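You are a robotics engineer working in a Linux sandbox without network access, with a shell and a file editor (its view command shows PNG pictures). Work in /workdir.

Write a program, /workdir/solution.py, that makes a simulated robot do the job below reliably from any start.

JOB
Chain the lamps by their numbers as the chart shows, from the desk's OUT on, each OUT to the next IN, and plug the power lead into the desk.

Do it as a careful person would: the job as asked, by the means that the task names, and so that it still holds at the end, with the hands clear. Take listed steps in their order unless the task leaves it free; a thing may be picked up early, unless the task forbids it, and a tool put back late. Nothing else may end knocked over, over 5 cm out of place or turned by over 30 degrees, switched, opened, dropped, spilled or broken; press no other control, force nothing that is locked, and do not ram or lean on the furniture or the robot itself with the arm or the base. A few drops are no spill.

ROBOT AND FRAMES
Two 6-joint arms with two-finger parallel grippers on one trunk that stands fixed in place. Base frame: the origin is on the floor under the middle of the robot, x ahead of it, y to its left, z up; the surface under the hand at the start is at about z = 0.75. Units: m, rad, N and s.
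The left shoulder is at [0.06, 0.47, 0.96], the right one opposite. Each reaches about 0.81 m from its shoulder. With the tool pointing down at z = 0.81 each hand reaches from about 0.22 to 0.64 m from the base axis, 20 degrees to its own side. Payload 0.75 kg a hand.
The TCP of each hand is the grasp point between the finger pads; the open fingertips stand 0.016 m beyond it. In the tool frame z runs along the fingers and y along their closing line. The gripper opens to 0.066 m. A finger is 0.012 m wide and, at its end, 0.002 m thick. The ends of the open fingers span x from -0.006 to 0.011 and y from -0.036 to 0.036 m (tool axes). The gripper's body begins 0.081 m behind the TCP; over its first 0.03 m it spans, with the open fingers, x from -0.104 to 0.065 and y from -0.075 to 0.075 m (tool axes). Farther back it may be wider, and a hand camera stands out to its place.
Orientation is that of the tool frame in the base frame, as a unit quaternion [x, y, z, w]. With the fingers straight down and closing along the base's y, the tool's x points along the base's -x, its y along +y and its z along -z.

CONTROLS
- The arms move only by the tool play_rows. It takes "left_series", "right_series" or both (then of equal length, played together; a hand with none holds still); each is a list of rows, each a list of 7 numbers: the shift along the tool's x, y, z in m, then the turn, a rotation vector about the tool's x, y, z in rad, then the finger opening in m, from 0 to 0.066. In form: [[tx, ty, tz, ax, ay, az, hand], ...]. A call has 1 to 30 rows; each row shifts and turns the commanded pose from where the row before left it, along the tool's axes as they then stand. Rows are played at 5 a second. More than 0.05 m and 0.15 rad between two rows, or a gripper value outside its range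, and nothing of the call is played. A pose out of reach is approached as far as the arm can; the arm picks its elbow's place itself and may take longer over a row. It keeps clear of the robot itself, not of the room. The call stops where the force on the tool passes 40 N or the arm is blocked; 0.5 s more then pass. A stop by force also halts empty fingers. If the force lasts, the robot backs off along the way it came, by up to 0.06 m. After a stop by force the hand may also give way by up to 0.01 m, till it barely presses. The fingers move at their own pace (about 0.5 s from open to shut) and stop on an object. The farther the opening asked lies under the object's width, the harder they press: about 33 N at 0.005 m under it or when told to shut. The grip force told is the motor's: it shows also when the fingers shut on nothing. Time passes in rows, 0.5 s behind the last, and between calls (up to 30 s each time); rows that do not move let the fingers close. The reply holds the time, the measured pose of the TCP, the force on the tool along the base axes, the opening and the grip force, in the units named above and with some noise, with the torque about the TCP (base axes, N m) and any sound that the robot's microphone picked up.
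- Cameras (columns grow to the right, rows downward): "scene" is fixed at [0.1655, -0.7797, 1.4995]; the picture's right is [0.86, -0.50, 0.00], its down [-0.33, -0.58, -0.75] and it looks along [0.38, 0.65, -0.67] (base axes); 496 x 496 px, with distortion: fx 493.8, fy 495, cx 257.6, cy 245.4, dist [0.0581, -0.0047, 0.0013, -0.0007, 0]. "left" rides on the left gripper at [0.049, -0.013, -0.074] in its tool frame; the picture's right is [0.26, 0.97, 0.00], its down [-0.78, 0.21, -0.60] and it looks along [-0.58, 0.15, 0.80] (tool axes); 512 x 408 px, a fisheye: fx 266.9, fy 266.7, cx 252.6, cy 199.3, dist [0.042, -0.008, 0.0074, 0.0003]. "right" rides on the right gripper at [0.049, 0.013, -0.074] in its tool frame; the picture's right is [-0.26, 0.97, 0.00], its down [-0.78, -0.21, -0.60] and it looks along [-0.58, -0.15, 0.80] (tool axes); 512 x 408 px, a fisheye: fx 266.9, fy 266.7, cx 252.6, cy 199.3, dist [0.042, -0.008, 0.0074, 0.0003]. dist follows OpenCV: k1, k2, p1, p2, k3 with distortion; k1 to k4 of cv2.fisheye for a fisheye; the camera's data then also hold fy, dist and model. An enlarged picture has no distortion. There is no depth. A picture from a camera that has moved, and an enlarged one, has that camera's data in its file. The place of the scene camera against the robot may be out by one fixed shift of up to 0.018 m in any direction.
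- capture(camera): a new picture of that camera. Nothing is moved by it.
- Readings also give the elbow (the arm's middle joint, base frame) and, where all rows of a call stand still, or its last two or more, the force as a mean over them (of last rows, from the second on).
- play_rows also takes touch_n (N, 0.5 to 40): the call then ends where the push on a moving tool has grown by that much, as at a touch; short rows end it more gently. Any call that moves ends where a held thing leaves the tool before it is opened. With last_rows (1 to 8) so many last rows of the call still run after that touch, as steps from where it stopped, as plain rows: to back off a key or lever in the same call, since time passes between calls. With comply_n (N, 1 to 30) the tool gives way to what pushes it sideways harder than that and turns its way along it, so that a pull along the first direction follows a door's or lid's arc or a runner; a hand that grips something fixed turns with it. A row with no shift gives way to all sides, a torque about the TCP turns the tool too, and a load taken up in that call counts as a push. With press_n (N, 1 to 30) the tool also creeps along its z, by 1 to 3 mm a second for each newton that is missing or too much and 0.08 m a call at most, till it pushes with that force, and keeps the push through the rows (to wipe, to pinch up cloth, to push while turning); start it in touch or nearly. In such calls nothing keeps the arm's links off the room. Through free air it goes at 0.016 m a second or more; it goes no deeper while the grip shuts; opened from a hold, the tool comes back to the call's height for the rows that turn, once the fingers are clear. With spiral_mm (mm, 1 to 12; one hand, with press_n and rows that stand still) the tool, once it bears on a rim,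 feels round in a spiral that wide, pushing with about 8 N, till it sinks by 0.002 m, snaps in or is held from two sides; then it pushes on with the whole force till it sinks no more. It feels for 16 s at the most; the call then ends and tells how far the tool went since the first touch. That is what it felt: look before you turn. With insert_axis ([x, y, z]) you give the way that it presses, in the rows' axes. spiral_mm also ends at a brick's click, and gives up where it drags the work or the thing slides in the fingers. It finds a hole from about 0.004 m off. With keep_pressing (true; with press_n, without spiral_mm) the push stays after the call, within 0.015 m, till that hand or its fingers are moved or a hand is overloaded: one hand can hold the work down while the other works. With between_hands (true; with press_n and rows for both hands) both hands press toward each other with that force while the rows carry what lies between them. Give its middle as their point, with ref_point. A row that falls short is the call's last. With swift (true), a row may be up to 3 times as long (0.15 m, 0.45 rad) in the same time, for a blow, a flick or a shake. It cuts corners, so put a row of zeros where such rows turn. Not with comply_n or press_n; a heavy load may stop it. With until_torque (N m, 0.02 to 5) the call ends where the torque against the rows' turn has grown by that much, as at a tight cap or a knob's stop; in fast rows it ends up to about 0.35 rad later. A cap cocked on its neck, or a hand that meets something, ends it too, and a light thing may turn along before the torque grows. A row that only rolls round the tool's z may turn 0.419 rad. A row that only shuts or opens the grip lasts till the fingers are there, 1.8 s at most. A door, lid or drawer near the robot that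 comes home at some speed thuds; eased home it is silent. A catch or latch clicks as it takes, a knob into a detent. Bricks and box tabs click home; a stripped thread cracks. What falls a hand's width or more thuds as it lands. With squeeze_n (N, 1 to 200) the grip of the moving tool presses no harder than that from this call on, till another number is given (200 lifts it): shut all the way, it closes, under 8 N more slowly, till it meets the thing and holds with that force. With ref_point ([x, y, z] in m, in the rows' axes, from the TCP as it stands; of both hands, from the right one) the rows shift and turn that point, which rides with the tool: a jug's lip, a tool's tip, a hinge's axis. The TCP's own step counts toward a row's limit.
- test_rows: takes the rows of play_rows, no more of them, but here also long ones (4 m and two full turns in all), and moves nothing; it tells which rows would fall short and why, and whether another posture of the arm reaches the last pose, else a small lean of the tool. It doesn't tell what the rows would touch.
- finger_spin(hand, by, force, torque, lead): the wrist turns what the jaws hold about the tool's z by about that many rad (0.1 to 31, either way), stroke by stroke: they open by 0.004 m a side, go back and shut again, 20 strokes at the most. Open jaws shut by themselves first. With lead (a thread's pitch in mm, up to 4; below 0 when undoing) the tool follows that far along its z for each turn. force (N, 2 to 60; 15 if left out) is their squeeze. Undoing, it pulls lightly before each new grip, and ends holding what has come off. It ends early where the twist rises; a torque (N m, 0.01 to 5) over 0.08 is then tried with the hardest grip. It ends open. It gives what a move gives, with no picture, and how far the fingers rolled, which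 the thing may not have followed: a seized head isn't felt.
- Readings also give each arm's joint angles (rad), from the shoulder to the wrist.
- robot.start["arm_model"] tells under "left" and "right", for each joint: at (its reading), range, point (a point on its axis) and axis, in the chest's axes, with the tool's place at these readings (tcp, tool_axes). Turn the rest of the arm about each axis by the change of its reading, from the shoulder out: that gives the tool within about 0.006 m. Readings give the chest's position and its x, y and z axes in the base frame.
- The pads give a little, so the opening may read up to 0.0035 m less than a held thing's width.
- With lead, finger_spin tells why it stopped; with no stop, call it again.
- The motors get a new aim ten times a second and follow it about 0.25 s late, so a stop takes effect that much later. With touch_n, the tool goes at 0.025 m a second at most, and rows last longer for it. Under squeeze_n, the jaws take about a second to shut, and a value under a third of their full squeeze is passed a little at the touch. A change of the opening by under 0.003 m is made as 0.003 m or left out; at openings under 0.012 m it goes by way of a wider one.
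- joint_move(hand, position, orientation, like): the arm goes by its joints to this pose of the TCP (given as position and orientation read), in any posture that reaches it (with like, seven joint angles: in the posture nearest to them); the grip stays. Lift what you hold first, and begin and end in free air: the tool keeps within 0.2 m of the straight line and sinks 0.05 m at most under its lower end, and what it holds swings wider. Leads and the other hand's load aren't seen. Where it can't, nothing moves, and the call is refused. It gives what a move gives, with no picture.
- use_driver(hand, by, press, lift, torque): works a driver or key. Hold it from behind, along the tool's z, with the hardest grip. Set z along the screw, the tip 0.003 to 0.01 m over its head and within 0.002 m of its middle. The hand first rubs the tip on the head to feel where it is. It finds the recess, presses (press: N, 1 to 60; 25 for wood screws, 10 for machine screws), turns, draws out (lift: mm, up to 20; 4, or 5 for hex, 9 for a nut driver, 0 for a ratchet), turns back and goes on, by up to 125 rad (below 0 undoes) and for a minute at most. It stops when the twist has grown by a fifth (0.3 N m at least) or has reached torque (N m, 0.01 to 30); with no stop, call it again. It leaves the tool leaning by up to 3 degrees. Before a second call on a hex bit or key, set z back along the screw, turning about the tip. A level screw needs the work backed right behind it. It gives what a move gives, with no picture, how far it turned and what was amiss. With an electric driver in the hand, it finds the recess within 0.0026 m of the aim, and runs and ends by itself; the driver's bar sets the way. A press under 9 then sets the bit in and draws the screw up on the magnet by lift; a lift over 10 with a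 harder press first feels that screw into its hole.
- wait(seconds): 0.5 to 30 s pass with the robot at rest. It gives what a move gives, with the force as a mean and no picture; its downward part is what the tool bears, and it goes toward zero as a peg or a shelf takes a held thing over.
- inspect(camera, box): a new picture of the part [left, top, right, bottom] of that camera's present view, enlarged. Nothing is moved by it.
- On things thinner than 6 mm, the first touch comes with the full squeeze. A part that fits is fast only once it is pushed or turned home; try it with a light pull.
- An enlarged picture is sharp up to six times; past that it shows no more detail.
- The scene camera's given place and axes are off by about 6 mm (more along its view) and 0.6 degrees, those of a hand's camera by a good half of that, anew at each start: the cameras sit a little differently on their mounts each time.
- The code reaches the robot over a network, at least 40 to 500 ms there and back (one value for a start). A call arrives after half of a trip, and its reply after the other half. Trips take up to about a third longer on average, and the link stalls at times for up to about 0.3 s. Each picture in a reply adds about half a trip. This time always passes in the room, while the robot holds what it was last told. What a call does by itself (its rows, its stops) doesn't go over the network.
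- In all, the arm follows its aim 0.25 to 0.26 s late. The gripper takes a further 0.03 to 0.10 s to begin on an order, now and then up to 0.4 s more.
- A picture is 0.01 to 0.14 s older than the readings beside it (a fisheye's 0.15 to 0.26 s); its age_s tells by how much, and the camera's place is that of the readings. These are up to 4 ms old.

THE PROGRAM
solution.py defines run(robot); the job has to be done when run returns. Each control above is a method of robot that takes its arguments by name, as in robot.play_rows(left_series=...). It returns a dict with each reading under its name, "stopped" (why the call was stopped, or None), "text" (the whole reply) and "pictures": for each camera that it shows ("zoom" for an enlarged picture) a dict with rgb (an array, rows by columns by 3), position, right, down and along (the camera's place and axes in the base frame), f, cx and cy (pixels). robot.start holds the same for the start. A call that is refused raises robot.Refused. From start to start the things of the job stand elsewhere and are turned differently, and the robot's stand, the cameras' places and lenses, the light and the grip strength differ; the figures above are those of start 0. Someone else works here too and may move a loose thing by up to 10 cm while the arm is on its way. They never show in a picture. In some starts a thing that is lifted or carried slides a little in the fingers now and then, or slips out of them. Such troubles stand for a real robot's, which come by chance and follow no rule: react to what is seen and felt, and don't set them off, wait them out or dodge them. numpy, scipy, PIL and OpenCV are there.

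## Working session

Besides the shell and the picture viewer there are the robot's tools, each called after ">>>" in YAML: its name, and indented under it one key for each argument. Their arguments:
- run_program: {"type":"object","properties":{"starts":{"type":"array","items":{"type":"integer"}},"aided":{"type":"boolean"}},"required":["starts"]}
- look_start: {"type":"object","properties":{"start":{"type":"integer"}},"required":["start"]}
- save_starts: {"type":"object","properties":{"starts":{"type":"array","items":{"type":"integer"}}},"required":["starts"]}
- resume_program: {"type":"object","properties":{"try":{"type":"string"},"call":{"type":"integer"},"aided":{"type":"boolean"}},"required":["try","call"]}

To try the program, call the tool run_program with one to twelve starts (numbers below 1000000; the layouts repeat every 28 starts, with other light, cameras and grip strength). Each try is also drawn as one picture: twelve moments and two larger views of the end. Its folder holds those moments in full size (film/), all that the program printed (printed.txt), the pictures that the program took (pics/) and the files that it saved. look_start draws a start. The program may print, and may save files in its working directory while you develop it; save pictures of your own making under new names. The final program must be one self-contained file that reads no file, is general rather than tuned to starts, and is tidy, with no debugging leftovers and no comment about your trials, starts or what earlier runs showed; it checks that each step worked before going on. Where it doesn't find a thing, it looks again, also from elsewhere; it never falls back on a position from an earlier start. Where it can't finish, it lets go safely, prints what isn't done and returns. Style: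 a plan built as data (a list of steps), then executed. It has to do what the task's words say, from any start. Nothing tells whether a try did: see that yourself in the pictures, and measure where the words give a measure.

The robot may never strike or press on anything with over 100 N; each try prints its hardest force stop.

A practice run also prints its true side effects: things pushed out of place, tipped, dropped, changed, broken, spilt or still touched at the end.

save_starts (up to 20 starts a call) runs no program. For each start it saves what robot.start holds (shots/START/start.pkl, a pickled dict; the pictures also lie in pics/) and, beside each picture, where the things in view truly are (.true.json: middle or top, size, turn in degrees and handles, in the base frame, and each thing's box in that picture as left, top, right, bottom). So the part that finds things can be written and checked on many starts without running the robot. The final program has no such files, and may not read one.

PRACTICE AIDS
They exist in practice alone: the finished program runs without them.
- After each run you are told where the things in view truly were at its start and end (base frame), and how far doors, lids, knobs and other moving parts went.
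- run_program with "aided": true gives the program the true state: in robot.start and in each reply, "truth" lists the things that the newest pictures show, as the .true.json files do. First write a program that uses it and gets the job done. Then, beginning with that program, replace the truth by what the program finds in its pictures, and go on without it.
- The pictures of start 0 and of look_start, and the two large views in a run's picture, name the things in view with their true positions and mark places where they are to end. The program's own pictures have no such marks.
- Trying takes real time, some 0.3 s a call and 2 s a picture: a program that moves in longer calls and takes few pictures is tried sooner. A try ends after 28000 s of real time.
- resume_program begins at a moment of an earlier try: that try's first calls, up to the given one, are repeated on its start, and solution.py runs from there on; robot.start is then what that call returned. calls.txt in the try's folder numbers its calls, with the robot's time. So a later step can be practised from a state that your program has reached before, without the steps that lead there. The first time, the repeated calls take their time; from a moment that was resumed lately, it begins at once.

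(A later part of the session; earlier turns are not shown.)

```bash
cd /workdir && cat src/c_rig.py
```

```text
# ---------------------------------------------------------------- the lamps and the desk
# A unit's frame stands on the bench under the middle of its front, x pointing into it.

LAMP_COUNT = 5
SOCKET_HEIGHT = 23.6 * MM
LABEL_CENTRE = np.array([19.3 * MM, 0, 50.9 * MM])
LABEL_HALF = (14.05 * MM, 18.05 * MM)
# Boxes round a unit's foot and head, and round a plug that sits in a socket.
UNIT_BLOCKS = np.array([[[0, -64, 0], [120, 64, 52]], [[33, -50, 0], [120, 50, 135]]]) * MM
PLUGGED_BLOCK = np.array([[-44, -8.5, -8], [0, 8.5, 8]]) * MM
LANE_LENGTH, LANE_HALF = 85 * MM, 25 * MM
DIGIT_SHAPES = """
    .........  .........  .........  .........  .........
    ...+#+...  ...+++...  ...+++...  ....+++..  ..+++++..
    ..+###...  ..#####..  ..#####..  ....###..  .+####+..
    ..+###...  .+#+.##+.  .+#+.##..  ...+###..  .+#+.....
    ...+##...  .....##..  .....##..  ...#+##..  .+#+++...
    ....##...  ....+##..  ...+##+..  ..#+.##..  .+#####..
    ....##...  ...+##...  ....+##..  .+#..##..  .....+#+.
    ....##...  ..+#+....  .....+#+.  .##+###+.  ......#+.
    ....##...  ..##.....  .+#+.+#+.  ..+++##+.  .+#+.+#..
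    ..#####+.  .+#####..  ..####+..  .....#+..  ..+###+..
    .........  .........  .........  .........  .........
    .........  .........  .........  .........  .........
""".split()
DIGITS = np.array([[".+#".index(cell) for cell in "".join(DIGIT_SHAPES[digit::LAMP_COUNT])]
                   for digit in range(LAMP_COUNT)])
DIGITS = unit_vector(DIGITS - DIGITS.mean(axis=1, keepdims=True))


@dataclass(eq=False)
class Socket:
    unit: "Unit" = field(repr=False)
    offset: float
    round: bool = False
    lead: str = None        # colour of the plug that sits in it

    @property
    def centre(self):
        return np.array([0, self.offset, SOCKET_HEIGHT])

    @property
    def pose(self):
        return self.unit.pose @ frame(self.centre)

    def hole(self, count=5):
        if not self.round:
            return rectangle(self.centre, Y * 6.5 * MM, Z * 4.5 * MM, -1, count)
        angles = np.linspace(0, 2 * np.pi, 3 * count, endpoint=False)[:, None]
        out = Y * np.cos(angles) + Z * np.sin(angles)
        return np.c_[self.centre + out * 3.25 * MM, np.cross(X, out), -out, 0 * angles]

    def outline(self, count=5):
        plate = rectangle(self.centre, Y * 13.05 * MM, Z * 10 * MM, count=count)
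        return plate if self.lead else np.vstack([plate, self.hole(count)])

    def looks_empty(self, view):
        return best_shift(view, view.grey, self.unit.pose, self.hole(), lattice(1, 1, 0),
                          depth=MM, enough=30)[1] > 0.7

    def intrusion(self, poses):
        """How far plugs at these poses reach into the lane that this socket's plug and cord need."""
        spine = np.array([[8 * MM, 0, 0, 1], [-12 * MM, 0, 0, 1], [-30 * MM, 0, 0, 1]]).T
        local = inverse(self.pose) @ poses @ spine
        inside = np.minimum(LANE_LENGTH + local[..., 0, :], LANE_HALF - np.abs(local[..., 1, :]))
        return np.maximum(inside.max(axis=-1), 0)


class Unit:
    """A lamp or the desk."""

    def __init__(self, pose, is_desk=False, dc_side=1):
        self.pose, self.is_desk = pose, is_desk
        half = 35 * MM if is_desk else 28 * MM
        self.sockets = [Socket(self, side * half, is_desk and side == dc_side) for side in (1, -1)]
        self.digit_scores = np.zeros(LAMP_COUNT)
        self.lettering = np.zeros(2)

    def outline(self, _=None):
        parts = [socket.outline(8 if socket.lead else 5) for socket in self.sockets]
        if not self.is_desk:
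            parts.append(rectangle(LABEL_CENTRE, X * LABEL_HALF[0], Y * LABEL_HALF[1]))
        return np.vstack(parts)

    def fit(self, view, search, yaws=(0,)):
        """The unit's outline fitted within some millimetres of its place, or None."""
        edges, shifts = self.outline(), lattice(search, search, 0, step=1 if search < 15 else 2)
        rough = max((best_shift(view, view.grey, self.pose @ level((0, 0, 0), yaw), edges, shifts)
                     for yaw in yaws), key=lambda found: found[1])[0]
        fit = fit_outline(view, view.grey, rough, self.outline, [3 * MM] * 3 + [DEG, DEG, 3 * DEG],
                          (2.5, 1.5, 1, 0.8))
        return fit if fit.share > 0.7 and fit.agreeing.sum() >= 24 else None

    def follow(self, view):
        """Find the unit again where it may have slid to; gives its pose as seen, or None."""
        fit = self.fit(view, 10) or self.fit(view, 36, np.arange(-24, 25, 4) * DEG)
        if fit:
            self.pose = level((*fit.pose[:2, 3], BENCH), heading(fit.pose))
        return fit and fit.pose


def label_places(view):
    """Middles of the yellow number labels: yellow patches with print on them, amid black."""
    red, green, blue = view.rgb.transpose(2, 0, 1)
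    yellow = (red > 60) & (green > 0.65 * red) & (green < 1.15 * red) & (blue < 0.55 * green)
    places = []
    for contour in cv2.findContours(yellow.astype(np.uint8), cv2.RETR_EXTERNAL,
                                    cv2.CHAIN_APPROX_NONE)[0]:
        hull = cv2.convexHull(contour)
        if cv2.contourArea(hull) < 60 or not view.shows(hull[:, 0].astype(float)).all():
            continue
        points = view.on_level(hull[:, 0], BENCH + LABEL_CENTRE[2])
        middle, sides, _ = cv2.minAreaRect((points[:, :2] / MM).astype(np.float32))
        patch = cv2.fillConvexPoly(np.zeros(yellow.shape, np.uint8), hull, 1)
        rim = cv2.dilate(patch, np.ones((9, 9))) > cv2.dilate(patch, np.ones((5, 5)))
        amid_black = np.median(view.rgb[rim][:, 1]) < 0.55 * np.median(green[patch > 0])
        if 18 < min(sides) < 42 and 26 < max(sides) < 58 and amid_black:
            places.append(np.r_[np.array(middle) * MM, BENCH + LABEL_CENTRE[2]])
    return places


def label_print(view, pose):
    """The print on a lamp's label, upright, 12 by 9 cells, with mean 0 and length 1."""
    down, right = np.meshgrid(np.linspace(12, -12, 48), np.linspace(9, -9, 36), indexing="ij")
    pixels = view.project(place(pose, LABEL_CENTRE + np.dstack([down, right, 0 * down]) * MM))
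    if not view.shows(pixels).all():
        return None
    ink = -cv2.resize(sample(view.rgb[..., 0], pixels), (9, 12), interpolation=cv2.INTER_AREA)
    return unit_vector((ink - ink.mean()).ravel())


class Rig:
    """The row of lamps with the desk, and the calibration of both arms against it."""

    ERROR_SPREAD = np.r_[[1.5 * DEG] * 3, [3 * DEG] * 3, [3 * MM] * 3, [0.7 * DEG] * 3, [3 * MM] * 3]
    PICTURE_SPREAD = np.r_[[0.5 * MM] * 3, [0.15 * DEG] * 3]

    def __init__(self, hands):
        self.hands = hands
        self.units = []
        self.sightings = []

    @property
    def front(self):
        """The x of the row's foremost face."""
        return min(unit.pose[0, 3] for unit in self.units)

    @property
    def lamps(self):
        return [unit for unit in self.units if not unit.is_desk]

    @property
    def desk(self):
        return next((unit for unit in self.units if unit.is_desk), None)

    @property
    def sockets(self):
        return [socket for unit in self.units for socket in unit.sockets]

    def numbered_lamps(self):
        """The lamps in the order of their numbers."""
        lamps = self.lamps
        rows = linear_sum_assignment(np.array([lamp.digit_scores for lamp in lamps]).T, True)[1]
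        return [lamps[row] for row in rows]

    def clearance(self, tool, opening):
        """How far the gripper at this pose stays from the units and the plugs in them."""
        fingers = [finger_body(opening, side, 50 * MM, 0) for side in (1, -1)]
        points = place(tool, np.vstack([*fingers, GRIPPER_HULL]))
        blocks = [(unit.pose, block) for unit in self.units for block in UNIT_BLOCKS]
        blocks += [(socket.pose, PLUGGED_BLOCK) for socket in self.sockets if socket.lead]
        gaps = []
        for pose, (low, high) in blocks:
            local = place(inverse(pose), points)
            gaps.append(np.maximum(low - local, local - high).max(axis=1).min())
        return min(gaps)

    def record(self, hand, view, fits):
        """Keep what a picture told of some units, and adjust the whole to it."""
        seen = [(unit, inverse(view.pose) @ fit.pose, fit.weights / 2, fit.target / 2)
                for unit, fit in fits]
        self.sightings.append((hand, view.joints, seen))
        self.adjust()
        hand.locate(view)

    def adjust(self):
        """Least squares over the arms' errors and the units' places, by all sightings."""
        size = 15 * len(self.hands) + 3 * len(self.units)
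        for _ in range(3):
            normal, pull = np.eye(size) * 1e-3, np.zeros(size)
            for index, hand in enumerate(self.hands):
                own = np.arange(15) + 15 * index
                normal[own, own] += self.ERROR_SPREAD ** -2
                pull[own] -= hand.errors * self.ERROR_SPREAD ** -2
            for sighting in self.sightings:
                rows, wanted = self.equations(*sighting, size)
                normal += rows.T @ rows
                pull += rows.T @ wanted
            change = np.linalg.solve(normal, pull)
            for index, hand in enumerate(self.hands):
                hand.errors = hand.errors + change[15 * index:15 * index + 15]
            for unit, (x, y, yaw) in zip(self.units, change[15 * len(self.hands):].reshape(-1, 3)):
                unit.pose = unit.pose @ motion(np.array([x, y, 0, 0, 0, yaw]))

    def equations(self, hand, joints, seen, size):
        """Whitened rows that one picture adds to the adjustment."""
        tool = hand.true_pose(joints)
        effect = np.column_stack([between(tool, hand.true_pose(joints, hand.errors + change))
                                  for change in np.eye(15) * 1e-5]) / 1e-5
        rows, loose, wanted = np.zeros((6 * len(seen), size)), [], []
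        for index, (unit, measured, weights, target) in enumerate(seen):
            local = inverse(unit.pose) @ tool
            rotation, origin = local[:3, :3], local[:3, 3]
            carried = -weights @ np.block([[rotation, np.cross(origin, rotation.T).T],
                                           [np.zeros((3, 3)), rotation]])
            own = 15 * self.hands.index(hand)
            its = 15 * len(self.hands) + 3 * self.units.index(unit)
            rows[6 * index:6 * index + 6, own:own + 15] = carried @ effect
            rows[6 * index:6 * index + 6, its:its + 3] = weights[:, [0, 1, 5]]
            loose.append(carried * self.PICTURE_SPREAD)
            wanted.append(target - weights @ between(tool @ hand.mount @ measured, unit.pose))
        loose = np.vstack(loose)
        whiten = np.linalg.inv(np.linalg.cholesky(np.eye(len(loose)) + loose @ loose.T))
        return whiten @ rows, whiten @ np.concatenate(wanted)

    def sight_lamps(self, hand, view):
        """Find the lamps of a near picture by their labels; gives how many it showed."""
        fits = []
        for centre in label_places(view):
            if np.linalg.norm(centre - view.eye) > 0.27:
                continue
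            lamp, pose = Unit(None), level(centre - LABEL_CENTRE)
            edges, spread = lamp.outline(), [20 * MM] * 3 + [4 * DEG] * 3
            label = edges[-20:]
            pose = fit_outline(view, view.rgb[..., 0], pose, lambda _: label, spread, (5, 3, 2)).pose
            shifts = lattice(0, 6, 6)
            rough = best_shift(view, view.grey, pose, edges[:-20], shifts)[0]
            rough = fit_outline(view, view.grey, rough, lambda _: edges[:-20], spread, (2, 1.5)).pose
            fit = fit_outline(view, view.grey, rough, lamp.outline, spread, (3, 2, 1.5, 1, 1),
                              prior=level(pose[:3, 3]))
            if fit.share < 0.8 or fit.visible.mean() < 0.8:
                continue
            known = [unit for unit in self.units
                     if abs(unit.pose[1, 3] - fit.pose[1, 3]) < 55 * MM and not unit.is_desk]
            if known:
                lamp = known[0]
            else:
                lamp.pose = level((*fit.pose[:2, 3], BENCH))
                self.units.append(lamp)
            fits.append((lamp, fit))
            self.read(view, lamp, fit.pose)
        if fits:
            self.record(hand, view, fits)
        return len(fits)

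    @staticmethod
    def read(view, lamp, pose):
        """Add up the evidence for a lamp's number and for which socket has the wider word."""
        weight = (0.15 / np.linalg.norm(pose[:3, 3] - view.eye)) ** 2
        printed = label_print(view, pose)
        if printed is not None:
            lamp.digit_scores += weight * (DIGITS @ printed)
        flanks = np.array(list(product([0], np.r_[-15:-9, 10:16], np.arange(14, 22)))) * MM
        for index, socket in enumerate(lamp.sockets):
            pixels = view.project(place(pose, socket.centre + flanks))
            lamp.lettering[index] += weight * sample(view.grey, pixels).mean()

    def sight_desk(self, hand, view):
        """Look for the desk's pair of sockets beside the lamps; tells whether it is there."""
        lamps_y = np.array([unit.pose[1, 3] for unit in self.units])
        along = np.arange(-0.15, 0.15, 1.5 * MM) + view.eye[1]
        along = along[np.abs(along[:, None] - lamps_y).min(axis=1) > 0.1]
        if not len(along):
            return False
        shifts = np.array(list(product(np.arange(-25, 40, 1.5) * MM, along, [0])))
        found = []
        for dc_side in (1, -1):
            desk = Unit(None, True, dc_side)
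            pose, score = best_shift(view, view.grey, level((self.front, 0, BENCH)),
                                     desk.outline()[::2], shifts)
            found.append((score, pose, desk))
        _, pose, desk = max(found, key=lambda entry: entry[0])
        fit = fit_outline(view, view.grey, pose, desk.outline, [4 * MM] * 3 + [1.5 * DEG] * 3,
                          (2, 1.5, 1, 1))
        if fit.share < 0.8 or fit.visible.mean() < 0.8:
            return False
        desk.pose = level((*fit.pose[:2, 3], BENCH))
        self.units.append(desk)
        self.record(hand, view, [(desk, fit)])
        return True

    def sight_again(self, hand, view):
        """Use the known units that a picture shows clearly to refine the calibration."""
        fits = [(unit, unit.fit(view, 5)) for unit in self.units
                if np.linalg.norm(unit.pose[:3, 3] - view.eye) < 0.3]
        fits = [(unit, fit) for unit, fit in fits if fit and fit.share > 0.8]
        if fits:
            self.record(hand, view, fits)
```

```bash
cd /workdir && cat src/d_plugs.py && cat dev.py && cat pu.py vw.py
```

```text
# ---------------------------------------------------------------- plugs
# A plug's frame sits in the middle of its body's front, x pointing along its tip.

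POWER = "black"
HUES = {"yellow": (56, 13), "orange": (29, 12), "red": (1, 14), "blue": (215, 22)}
LEAD_COLOURS = (*HUES, "white")
BENCH_COLOUR = np.array([101.0, 140.0, 122.0])
LYING_SPREAD = np.r_[3 * MM, 3 * MM, 2.5 * MM, 4 * DEG, 4 * DEG, 6 * DEG]


def box(back, front, width, height):
    """Low and high corner of a box round the x axis, from millimetres."""
    return np.array([[back, -width / 2, -height / 2], [front, width / 2, height / 2]]) * MM


BODY = box(-31.5, 0, 17, 15.2)
BOOT = box(-38, -31, 8.5, 8.5)
CORD_END = box(-60, -38, 6.5, 6.5)
LEAD_TIP = box(0, 11, 11.9, 8)
POWER_TIP = box(0, 8.5, 4.4, 4.4)


def balanced(view):
    """The picture, scaled so that the bench has its usual colour."""
    red, green, blue = view.rgb.transpose(2, 0, 1)
    bench = (green > 1.17 * red) & (green > 1.02 * blue) & (blue > 0.97 * red) & (green > 45)
    if bench.mean() < 0.02:
        return view.rgb
    usual = np.median(view.rgb[bench], axis=0)
    tint = BENCH_COLOUR / usual * usual[1] / BENCH_COLOUR[1]
    lit = np.percentile(green[bench], 70) / 1.05
    return (view.rgb * tint * BENCH_COLOUR[1] / lit).astype(np.float32)


def colour_masks(view, leeway=1.0):
    """For each colour of lead, and for the bench, the pixels that have it."""
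    smooth = cv2.GaussianBlur(balanced(view), (0, 0), 0.7)
    hue, saturation, value = cv2.cvtColor(smooth / 255, cv2.COLOR_RGB2HSV).transpose(2, 0, 1)

    def near(middle, half):
        return np.abs((hue - middle + 180) % 360 - 180) < half

    masks = {colour: near(middle, half * leeway) & (saturation > 0.43 / leeway) & (value > 0.2)
             for colour, (middle, half) in HUES.items()}
    masks["bench"] = near(150, 35) & (saturation > 0.16) & (value > 0.17)
    masks["white"] = (saturation < 0.22) & (value > 0.52 / leeway ** 0.5) & ~masks["bench"]
    masks[POWER] = (value < 0.36 * leeway ** 0.5) & (saturation < 0.3) & ~masks["bench"] | (value < 0.14)
    return masks


def other_cords(view, colour, among):
    """Mask of what has one of some colours, other than this one, over at least a cord's width."""
    masks = colour_masks(view)
    width = int(np.clip(view.focal[0] / 130, 2, 6))
    found = np.zeros(view.grey.shape, np.uint8)
    for other in set(among) - {colour}:
        found |= cv2.erode(masks[other].astype(np.uint8), np.ones((width, width)))
    return cv2.dilate(found, np.ones((2 * width, 2 * width)))


def colour_strength(view, colour):
    """An image that is high on things of this colour and low on the bench."""
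    red, green, blue = balanced(view).transpose(2, 0, 1)
    total = red + green + blue + 100
    if colour == POWER:
        return np.minimum(400 * (red - green) / total, 0) - 0.3 * np.maximum(green, 50)
    if colour == "white":
        return np.minimum(600 * (red - green) / total, 0) + 0.5 * np.minimum(red, 140)
    if colour == "blue":
        excess = 400 * (blue - 0.6 * green - 0.4 * red) / total
    elif colour == "yellow":
        excess = 300 * (red - blue) / total + 14
    else:
        excess = 300 * (red - 0.5 * green - 0.5 * blue) / total + 18
    return 80 * np.tanh(excess / 60)


def silhouette(eye, low, high, rounding=0.0, count=6):
    """Outline of a box with rounded edges, as seen from a point of its own frame."""
    low, high = np.array(low) + rounding, np.array(high) - rounding
    parts = []
    for along in range(3):
        first, second = (along + 1) % 3, (along + 2) % 3
        for signs in product((-1, 1), repeat=2):
            start = low.copy()
            start[[first, second]] = np.where(np.array(signs) > 0, high[[first, second]],
                                              low[[first, second]])
            facing = (eye - start)[[first, second]] * signs > 0
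            if facing[0] != facing[1]:
                axis = np.eye(3)[along]
                out = unit_vector(np.cross(axis, eye - start))
                out *= np.sign(out[[first, second]] @ signs)
                start += out * rounding
                parts.append(segment(start, start + axis * (high - low), out,
                                     count * (2 if along == 0 else 1), 0.85))
    return np.vstack(parts)


def barrel_rim(eye, length, radius):
    """Outline of the end of a round tip, as seen from a point of its own frame."""
    angles = np.arctan2(eye[1], eye[2]) + np.linspace(-1, 1, 12)[:, None]
    out = Y * np.sin(angles) + Z * np.cos(angles)
    return np.c_[X * length + out * radius, np.cross(X, out), out, 0 * angles]


@dataclass(eq=False)
class Plug:
    colour: str
    pose: np.ndarray
    quality: float = 0.0

    @property
    def tip(self):
        return POWER_TIP if self.colour == POWER else LEAD_TIP

    @property
    def middle(self):
        return place(self.pose, BODY.mean(axis=0))

    @property
    def lying(self):
        """The plug's pose on the bench: level, unless it is clearly propped up."""
        middle = np.r_[self.middle[:2], max(self.middle[2], BENCH + BODY[1, 2])]
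        pitch = -self.pose[2, 0] if abs(self.pose[2, 0]) > 5 * DEG else 0
        return (level(middle, heading(self.pose)) @ frame(rotation=turn(Y * pitch))
                @ frame(-BODY.mean(axis=0)))

    def outline(self, view, pose, with_tip=False, any_change=False):
        """The plug's outline; the black one's front end shows against dark things by its gloss."""
        eye = place(inverse(pose), view.eye)
        body = silhouette(eye, *BODY, 1.7 * MM, 10)
        body = body[~pierces(eye, body[:, :3], *BOOT) & ~pierces(eye, body[:, :3], *CORD_END)]
        body[:, 9] = any_change or (self.colour == POWER) & (body[:, 0] > -8 * MM)
        if not with_tip:
            return body
        tip = (barrel_rim(eye, *self.tip[1, :2]) if self.colour == POWER
               else silhouette(eye, *self.tip, count=10))
        tip[:, 9] = 1
        return np.vstack([body, tip[~pierces(eye, tip[:, :3], *BODY)]])

    def shift(self, view, search, with_tip=False):
        """Put the plug where its outline shows best, within some millimetres along its axes."""
        self.pose = best_shift(view, colour_strength(view, self.colour), self.pose,
                               self.outline(view, self.pose, with_tip),
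                               lattice(*search) @ self.pose[:3, :3].T, depth=MM, toll=0.005)[0]

    def refine(self, view, spread, reaches, prior=None, **outline):
        """Fit the plug's outline to a picture; tells whether the plug is there."""
        fit = fit_outline(view, colour_strength(view, self.colour), self.pose,
                          lambda pose: self.outline(view, pose, **outline), spread, reaches,
                          prior, least=2.5)
        self.pose, self.quality = fit.pose, fit.share
        return self.quality > 0.5 and self.coloured_share(view) > 0.5

    def coloured_share(self, view):
        """How much of the body's visible part has about the plug's colour."""
        body = view.outline(place(self.pose, corners(BODY[0] + 2 * MM, BODY[1] - 2 * MM)))
        visible = (body > 0) & (view.blocked == 0)
        return colour_masks(view, 2.0)[self.colour][visible].mean() if visible.any() else 0.0

    def follow(self, view, search):
        """Find the lying plug again within some millimetres; tells whether it is there."""
        view.blocked |= other_cords(view, self.colour, HUES)
        start = self.pose
        for rise, spread in ((0, LYING_SPREAD), (6, 2 * LYING_SPREAD)):
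            self.pose = start
            self.shift(view, (search, search, rise))
            if self.refine(view, spread, (2.5, 1.5, 1, 0.6)):
                return True
        return False

    def search_slid(self, view, pivot):
        """The pose that shows best if the plug has slid and pitched between the fingers."""
        image, edges = colour_strength(view, self.colour), self.outline(view, self.pose)
        shifts = lattice(10.5, 0, 6, step=1.5) @ self.pose[:3, :3].T
        poses = [self.pose @ frame(X * pivot, turn(Y * pitch)) @ frame(-X * pivot)
                 for pitch in np.arange(-24, 25, 6) * DEG]
        return max((best_shift(view, image, pose, edges, shifts, depth=MM, toll=0.005)
                    for pose in poses), key=lambda found: found[1])[0]

    def is_covered(self, view, rear):
        """Whether another lead's cord lies on the plug's top, ahead of some place on it."""
        top = corners((rear, -6.5 * MM, BODY[1, 2]), (-MM, 6.5 * MM, BODY[1, 2]))
        others = other_cords(view, self.colour, HUES if self.colour == POWER else LEAD_COLOURS)
        return others[view.outline(place(self.pose, top)) > 0].mean() > 0.12

    def hide(self, view):
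        """Mark the part of a picture that the plug covers."""
        for part in (BODY, self.tip):
            grown = corners(part[0] - 0.5 * MM, part[1] + 0.5 * MM)
            view.blocked |= view.outline(place(self.pose, grown))


class Overview:
    """A map of the bench before the row, from a picture that looks down on it."""

    CELL = 2 * MM

    def __init__(self, view, front):
        self.view = view
        self.corner = np.array([front - 180 * self.CELL, view.eye[1] - 150 * self.CELL, 0])
        self.ground = self.corner + np.dstack([*np.mgrid[:180, :300] * self.CELL,
                                               np.full((180, 300), BENCH + 9 * MM)])
        pixels = view.project(self.ground)
        self.shown = view.shows(pixels).astype(np.float32)
        self.layers = {name: sample(mask.astype(np.float32), pixels) * self.shown
                       for name, mask in colour_masks(view).items()}
        bench = cv2.erode((self.layers["bench"] > 0.5).astype(np.uint8), np.ones((5, 5)))
        if bench.any():
            cv2.fillConvexPoly(bench, cv2.convexHull(cv2.findNonZero(bench)), 1)
        self.on_bench = bench > 0

    def at(self, layer, points):
        return sample(layer, (points - self.corner)[..., 1::-1] / self.CELL)

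    def likeness(self, colour, filled, middles, yaws):
        """How much like a plug it looks at each of these places, for each of these headings."""
        own = self.layers[colour]
        turns = np.array([turn(Z * yaw) for yaw in yaws])

        def patch(layer, aheads, asides):
            points = np.array(list(product(aheads, asides, [0]))) * MM - BODY.mean(axis=0)
            return self.at(layer, middles[:, None, None] + points @ turns.transpose(0, 2, 1))

        length, width, fan = range(-29, -2, 5), (-6, -2, 2, 6), range(-8, 9, 2)
        body = patch(filled, length, width).mean(axis=2)
        score = (body - 0.5 * patch(own, length, (-13, 13)).mean(axis=2)
                 + 0.2 * patch(filled, (-35, -38), (-2, 2)).mean(axis=2)
                 - 0.3 * patch(own, (-38, -42), (-8, 8)).mean(axis=2)
                 + 0.3 * patch(own, (-48,), fan).max(axis=2)
                 - 0.3 * patch(own, (18,), fan).max(axis=2)
                 - 0.2 * patch(own, (5, 8), (-7, 7)).mean(axis=2)
                 - 0.2 * patch(self.layers["bench"], (3, 6), (-1, 1)).mean(axis=2))
        return score * (body > 0.65) * (patch(own, length, width).mean(axis=2) > 0.4)

    def plugs(self, colour):
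        """The loose plugs of a colour, the clearest first."""
        own = self.layers[colour]
        others = np.max([self.layers[other] for other in LEAD_COLOURS if other != colour], axis=0)
        filled = np.maximum(own, 0.8 * others)
        middles = self.ground[(cv2.blur(filled, (5, 5)) > 0.7) & (cv2.blur(own, (9, 9)) > 0.35)
                              & self.on_bench & (cv2.blur(own, (21, 21)) < 0.7)]
        if not len(middles):
            return []
        yaws = np.arange(-180, 180, 10) * DEG
        scores = self.likeness(colour, filled, middles, yaws)
        view = copy(self.view)
        view.blocked = view.blocked | other_cords(view, colour, HUES)
        plugs = []
        for _ in range(3):
            index, which = np.unravel_index(scores.argmax(), scores.shape)
            if scores[index, which] < 0.8:
                break
            middle = level((*middles[index, :2], BENCH + BODY[1, 2]), yaws[which])
            plug = Plug(colour, middle @ frame(-BODY.mean(axis=0)))
            plug.refine(view, np.r_[4 * MM, 4 * MM, MM, 2 * DEG, 2 * DEG, 8 * DEG], (3, 2, 1.5))
            if plug.quality > 0.45:
                plugs.append(plug)
            local = np.abs(place(inverse(middle), middles))
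            scores[(local[:, 0] < 28 * MM) & (local[:, 1] < 13 * MM)] = 0
        return sorted(plugs, key=lambda plug: -plug.quality)

    def clutter(self, plug):
        """A layer of all that lies on the bench but this plug and the end of its cord."""
        view = copy(self.view)
        view.blocked = np.zeros_like(view.blocked)
        for low, high in (BODY, plug.tip, BOOT, box(-75, -38, 22, 8)):
            view.blocked |= view.outline(place(plug.pose, corners(low - 1.5 * MM, high + 1.5 * MM)))
        bare = (self.layers["bench"] < 0.5) & (self.shown > 0)
        other = np.max([layer for colour, layer in self.layers.items()
                        if colour not in (plug.colour, "bench", "white", POWER)], axis=0) > 0.5
        return (other | bare & view.shows(view.project(self.ground))).astype(np.float32)

# ================= dev helpers
import pickle as _pk, functools as _ft
np.set_printoptions(suppress=True,linewidth=200,precision=2)
_S=dict(calls=0,clock=0,view=0,depth=0,reply=None)
def keep(tag,**k):
    with open('log.pkl','ab') as f: _pk.dump(dict(tag=tag,call=_S['calls'],clock=_S['clock'],**k),f)
def mm(v): return np.round(np.asarray(v)*1000,1)
def six(v): return '%6.1f %6.1f %6.1f | %5.1f %5.1f %5.1f'%(*(v[:3]*1000),*(v[3:]/DEG))
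def p6(T): return six(between(np.eye(4),T))
_print=print
def say(*a):
    with open('trace.txt','a') as f: _print('%4d %5.0f'%(_S['calls'],_S['clock']),*a,file=f)
def print(*a): say('>>>',*a); _print(*a)
class _Proxy:
    def __init__(s,r): s.r=r; s.start=r.start; s.Refused=r.Refused
    def __getattr__(s,n):
        def f(**k):
            _S['calls']+=1; R=getattr(s.r,n)(**k); _S['clock']=R.get('clock',_S['clock']); _S['reply']=R
            if R.get('stopped') or R.get('heard') or 'out of reach' in R['text']:
                say('   !!',R.get('stopped'),R.get('heard'),[l for l in R['text'].split('\n') if 'out of reach' in l])
            return R
        return f
def _after(owner,name):
    def deco(g):
        f=getattr(owner,name) if owner else globals()[name]
        def w(*a,**k):
            try: r=f(*a,**k)
            except Failure as e: g(e,*a,**k); raise
            g(r,*a,**k); return r
        if owner: setattr(owner,name,w)
        else: globals()[name]=w
    return deco
_play=Hand.play
def _logged(self,rows,**o):
    aim=self.aim; q0=self.joints.copy(); r=_play(self,rows,**o); R=_S['reply']
    keep('call',hand=self.name,aim=self.solve(aim,self.joints),q=self.joints.copy(),q0=q0,F=self.force,T=np.array(R[self.name+'_wrist_torque']),stopped=r,heard=R.get('heard'),n=len(rows),gap=self.gap,pose=self.pose)
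    self._lag=aim[:3,3]-self.chain(self.joints)[0][:3,3]
    return r
Hand.play=_logged
@_after(Hand,'look')
def _(v,h,*a,**k):
    import sys
    f=sys._getframe(2); names=[]
    while f and len(names)<2:
        if f.f_code.co_name not in('w','_o','look','view_from','<listcomp>'): names.append(f.f_code.co_name)
        f=f.f_back
    v.n=_S['calls']; keep('view',hand=h.name,gap=h.gap,who='<'.join(names),**{k:getattr(v,k) for k in('size','focal','centre','fisheye','pose','joints','tool')})
@_after(None,'fit_outline')
def _(fit,v,im,pose,outline,*a,**k):
    keep('fit',n=v.n,pose=fit.pose,cam=v.pose,px=v.project(place(fit.pose,outline(fit.pose)[:,:3])).astype(np.float32),agree=fit.agreeing,vis=fit.visible)
@_after(Hand,'find_fingers')
def _(r,h): say('fingers',r,six(between(h.given_mount,h.mount)))
@_after(Rig,'sight_lamps')
def _(r,g,h,v): say('lamps',r,len(g.lamps),mm(v.tool[:3,3]))
@_after(Job,'survey')
def _(r,j):
    for u in j.rig.units: say(u.is_desk,p6(u.pose),u.digit_scores,u.lettering)
def _pp(p): return '%s(%d,%d,%d,%.2f)'%(p.colour[:3],*mm(p.pose[:2,3]),heading(p.pose)/DEG,p.quality)
@_after(Overview,'plugs')
def _(r,o,c):
    if r: say('   over',' '.join(map(_pp,r)))
@_after(Job,'make_plan')
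def _(r,j): say([(s.title,s.colour,s.side,round(float(s.socket.pose[1,3]),3)) for s in r[:10]])
@_after(Plug,'follow')
def _(r,p,v,*a):
    keep('follow',n=v.n,pose=p.pose,colour=p.colour,q=p.quality,ok=r)
    if not r: say('   follow failed',p.colour,p6(p.pose),'q %.2f c %.2f'%(p.quality,p.coloured_share(v)))
@_after(Job,'pick_up')
def _(r,j,g,p): say('pick',g.hand.name,'tilt %.0f skew %.0f along %.0f %s'%(g.tilt/DEG,g.skew/DEG,g.along/MM,'SNUG'*int(g.snug)),_pp(p),'gap',mm(g.hand.gap),r if isinstance(r,Failure) else 'seat '+six(between(inverse(g.shut.pose),r.seat))+' COVERED'*int(r.covered))
@_after(Job,'put_down')
def _(r,j,h,s): say('put down',p6(s))
@_after(Job,'plug_in_the_way')
def _(r,j,s,o):
    if r: say('IN THE WAY',s.title,_pp(r))
@_after(Job,'docking_grasp')
def _(r,j,p,o,s,a):
    if not r: say('STAGING',_pp(p),'for',mm(s.pose[:2,3]))
@_after(Job,'free_spot')
def _(r,j,*a): say('   spot',p6(r[0]),'ease %.2f'%r[1])
@_after(Plug,'search_slid')
def _(r,p,*a): say('   slid search, q was %.2f'%p.quality,six(between(p.pose,r)))
_obs=Docking.observe
def _o(d,*a,**k):
    t0=d.tip; s0=d.hold.seat; r=_obs(d,*a,**k)
    say('  see',r,'kin',mm(t0),'vis',mm(d.tip),'seat',six(between(s0,d.hold.seat)),'q %.2f'%d.hold.plug.quality); keep('see',kin=t0,vis=d.tip,seat=d.hold.seat,mouth=d.mouth,ok=r,colour=d.hold.plug.colour,hand=d.hand.name); return r
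Docking.observe=_o
@_after(Docking,'press')
def _(r,d,dep,ac,f):
    if f>2 or f<0: say('  press',f,mm(d.tip),'F',d.hand.force,'lag',mm(d.hand._lag))
@_after(Job,'is_home')
def _(r,j,s): say('HOME' if r==True else 'NOT HOME',s.title,six(j.__dict__.pop('home_miss',np.zeros(6))),'unit',p6(s.socket.unit.pose))
_run=run
def run(robot): _run(_Proxy(robot))
from off import *
import re
def pushes(run):
    L={e['call']:e for e in raw(run) if e['tag']=='call'}; S={e['call']:e for e in raw(run) if e['tag']=='see'}
    out=[];cur=[]
    for l in open(f'runs/{run}/trace.txt'):
        w=l.split()
        if w[2]=='press' and float(w[3])>=5:
            if w[3]=='5' and cur: out.append(cur); cur=[]
            tip=np.array(re.findall(r'-?\d+\.?\d*',l.split('[')[1].split(']')[0]),float)
            cur.append((int(w[0]),float(w[3]),tip,L[int(w[0])]))
    out.append(cur)
    for c in out:
        if len(c)<2: continue
        s=S.get(c[0][0]+1); yield c,s
if __name__=='__main__':
  for run in sys.argv[1:]:
    for c,s in pushes(run):
        e=c[-1][3]; snap='snap' in str(e['heard']); p=c[-2][3] if snap else e
        plug=p['pose']@s['seat']; rel=between(s['mouth'],plug); tilt=np.degrees(np.arctan2(p['pose'][0,2],-p['pose'][2,2]))
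        r=plug[:3,3]-p['pose'][:3,3]; res=p['T']-np.cross(r,p['F'])
        print(run[-2:],'%4d'%c[0][0],s['colour'][:3],e['hand'][0],'y%5.0f'%(s['mouth'][1,3]*1e3),'SNAP' if snap else '----','%2d'%c[-1][1],'tilt %2.0f'%tilt,'rpy %5.1f %5.1f %5.1f'%tuple(rel[3:]/DEG),'tip %5.1f %5.1f %5.1f'%tuple(c[-2 if snap else -1][2]),'F %5.1f %5.1f %5.1f'%tuple(p['F']),'Tres %5.2f %5.2f %5.2f'%tuple(res))
from off import *
ims=[]; cols=4; nofit=False
for a in sys.argv[1:]:
    if a.startswith('-c'): cols=int(a[2:]); continue
    if a=='-n': nofit=True; continue
    run,sel=a.split(':'); run=run.replace('/','_start'); run=run.zfill(3+len(run)-run.index('_'))
    if sel[0].isdigit():
        s=set()
        for p in sel.split(','):
            b=list(map(int,p.split('-'))); s|=set(range(b[0],b[-1]+1))
        sel=s
    ims+=[draw(v,fits=not nofit) for v in views(run,sel)]
g=grid(ims,cols)
if g.shape[1]>1700: g=cv2.resize(g,None,fx=1700/g.shape[1],fy=1700/g.shape[1],interpolation=cv2.INTER_AREA)
save('a.png',g); print(len(ims))
```

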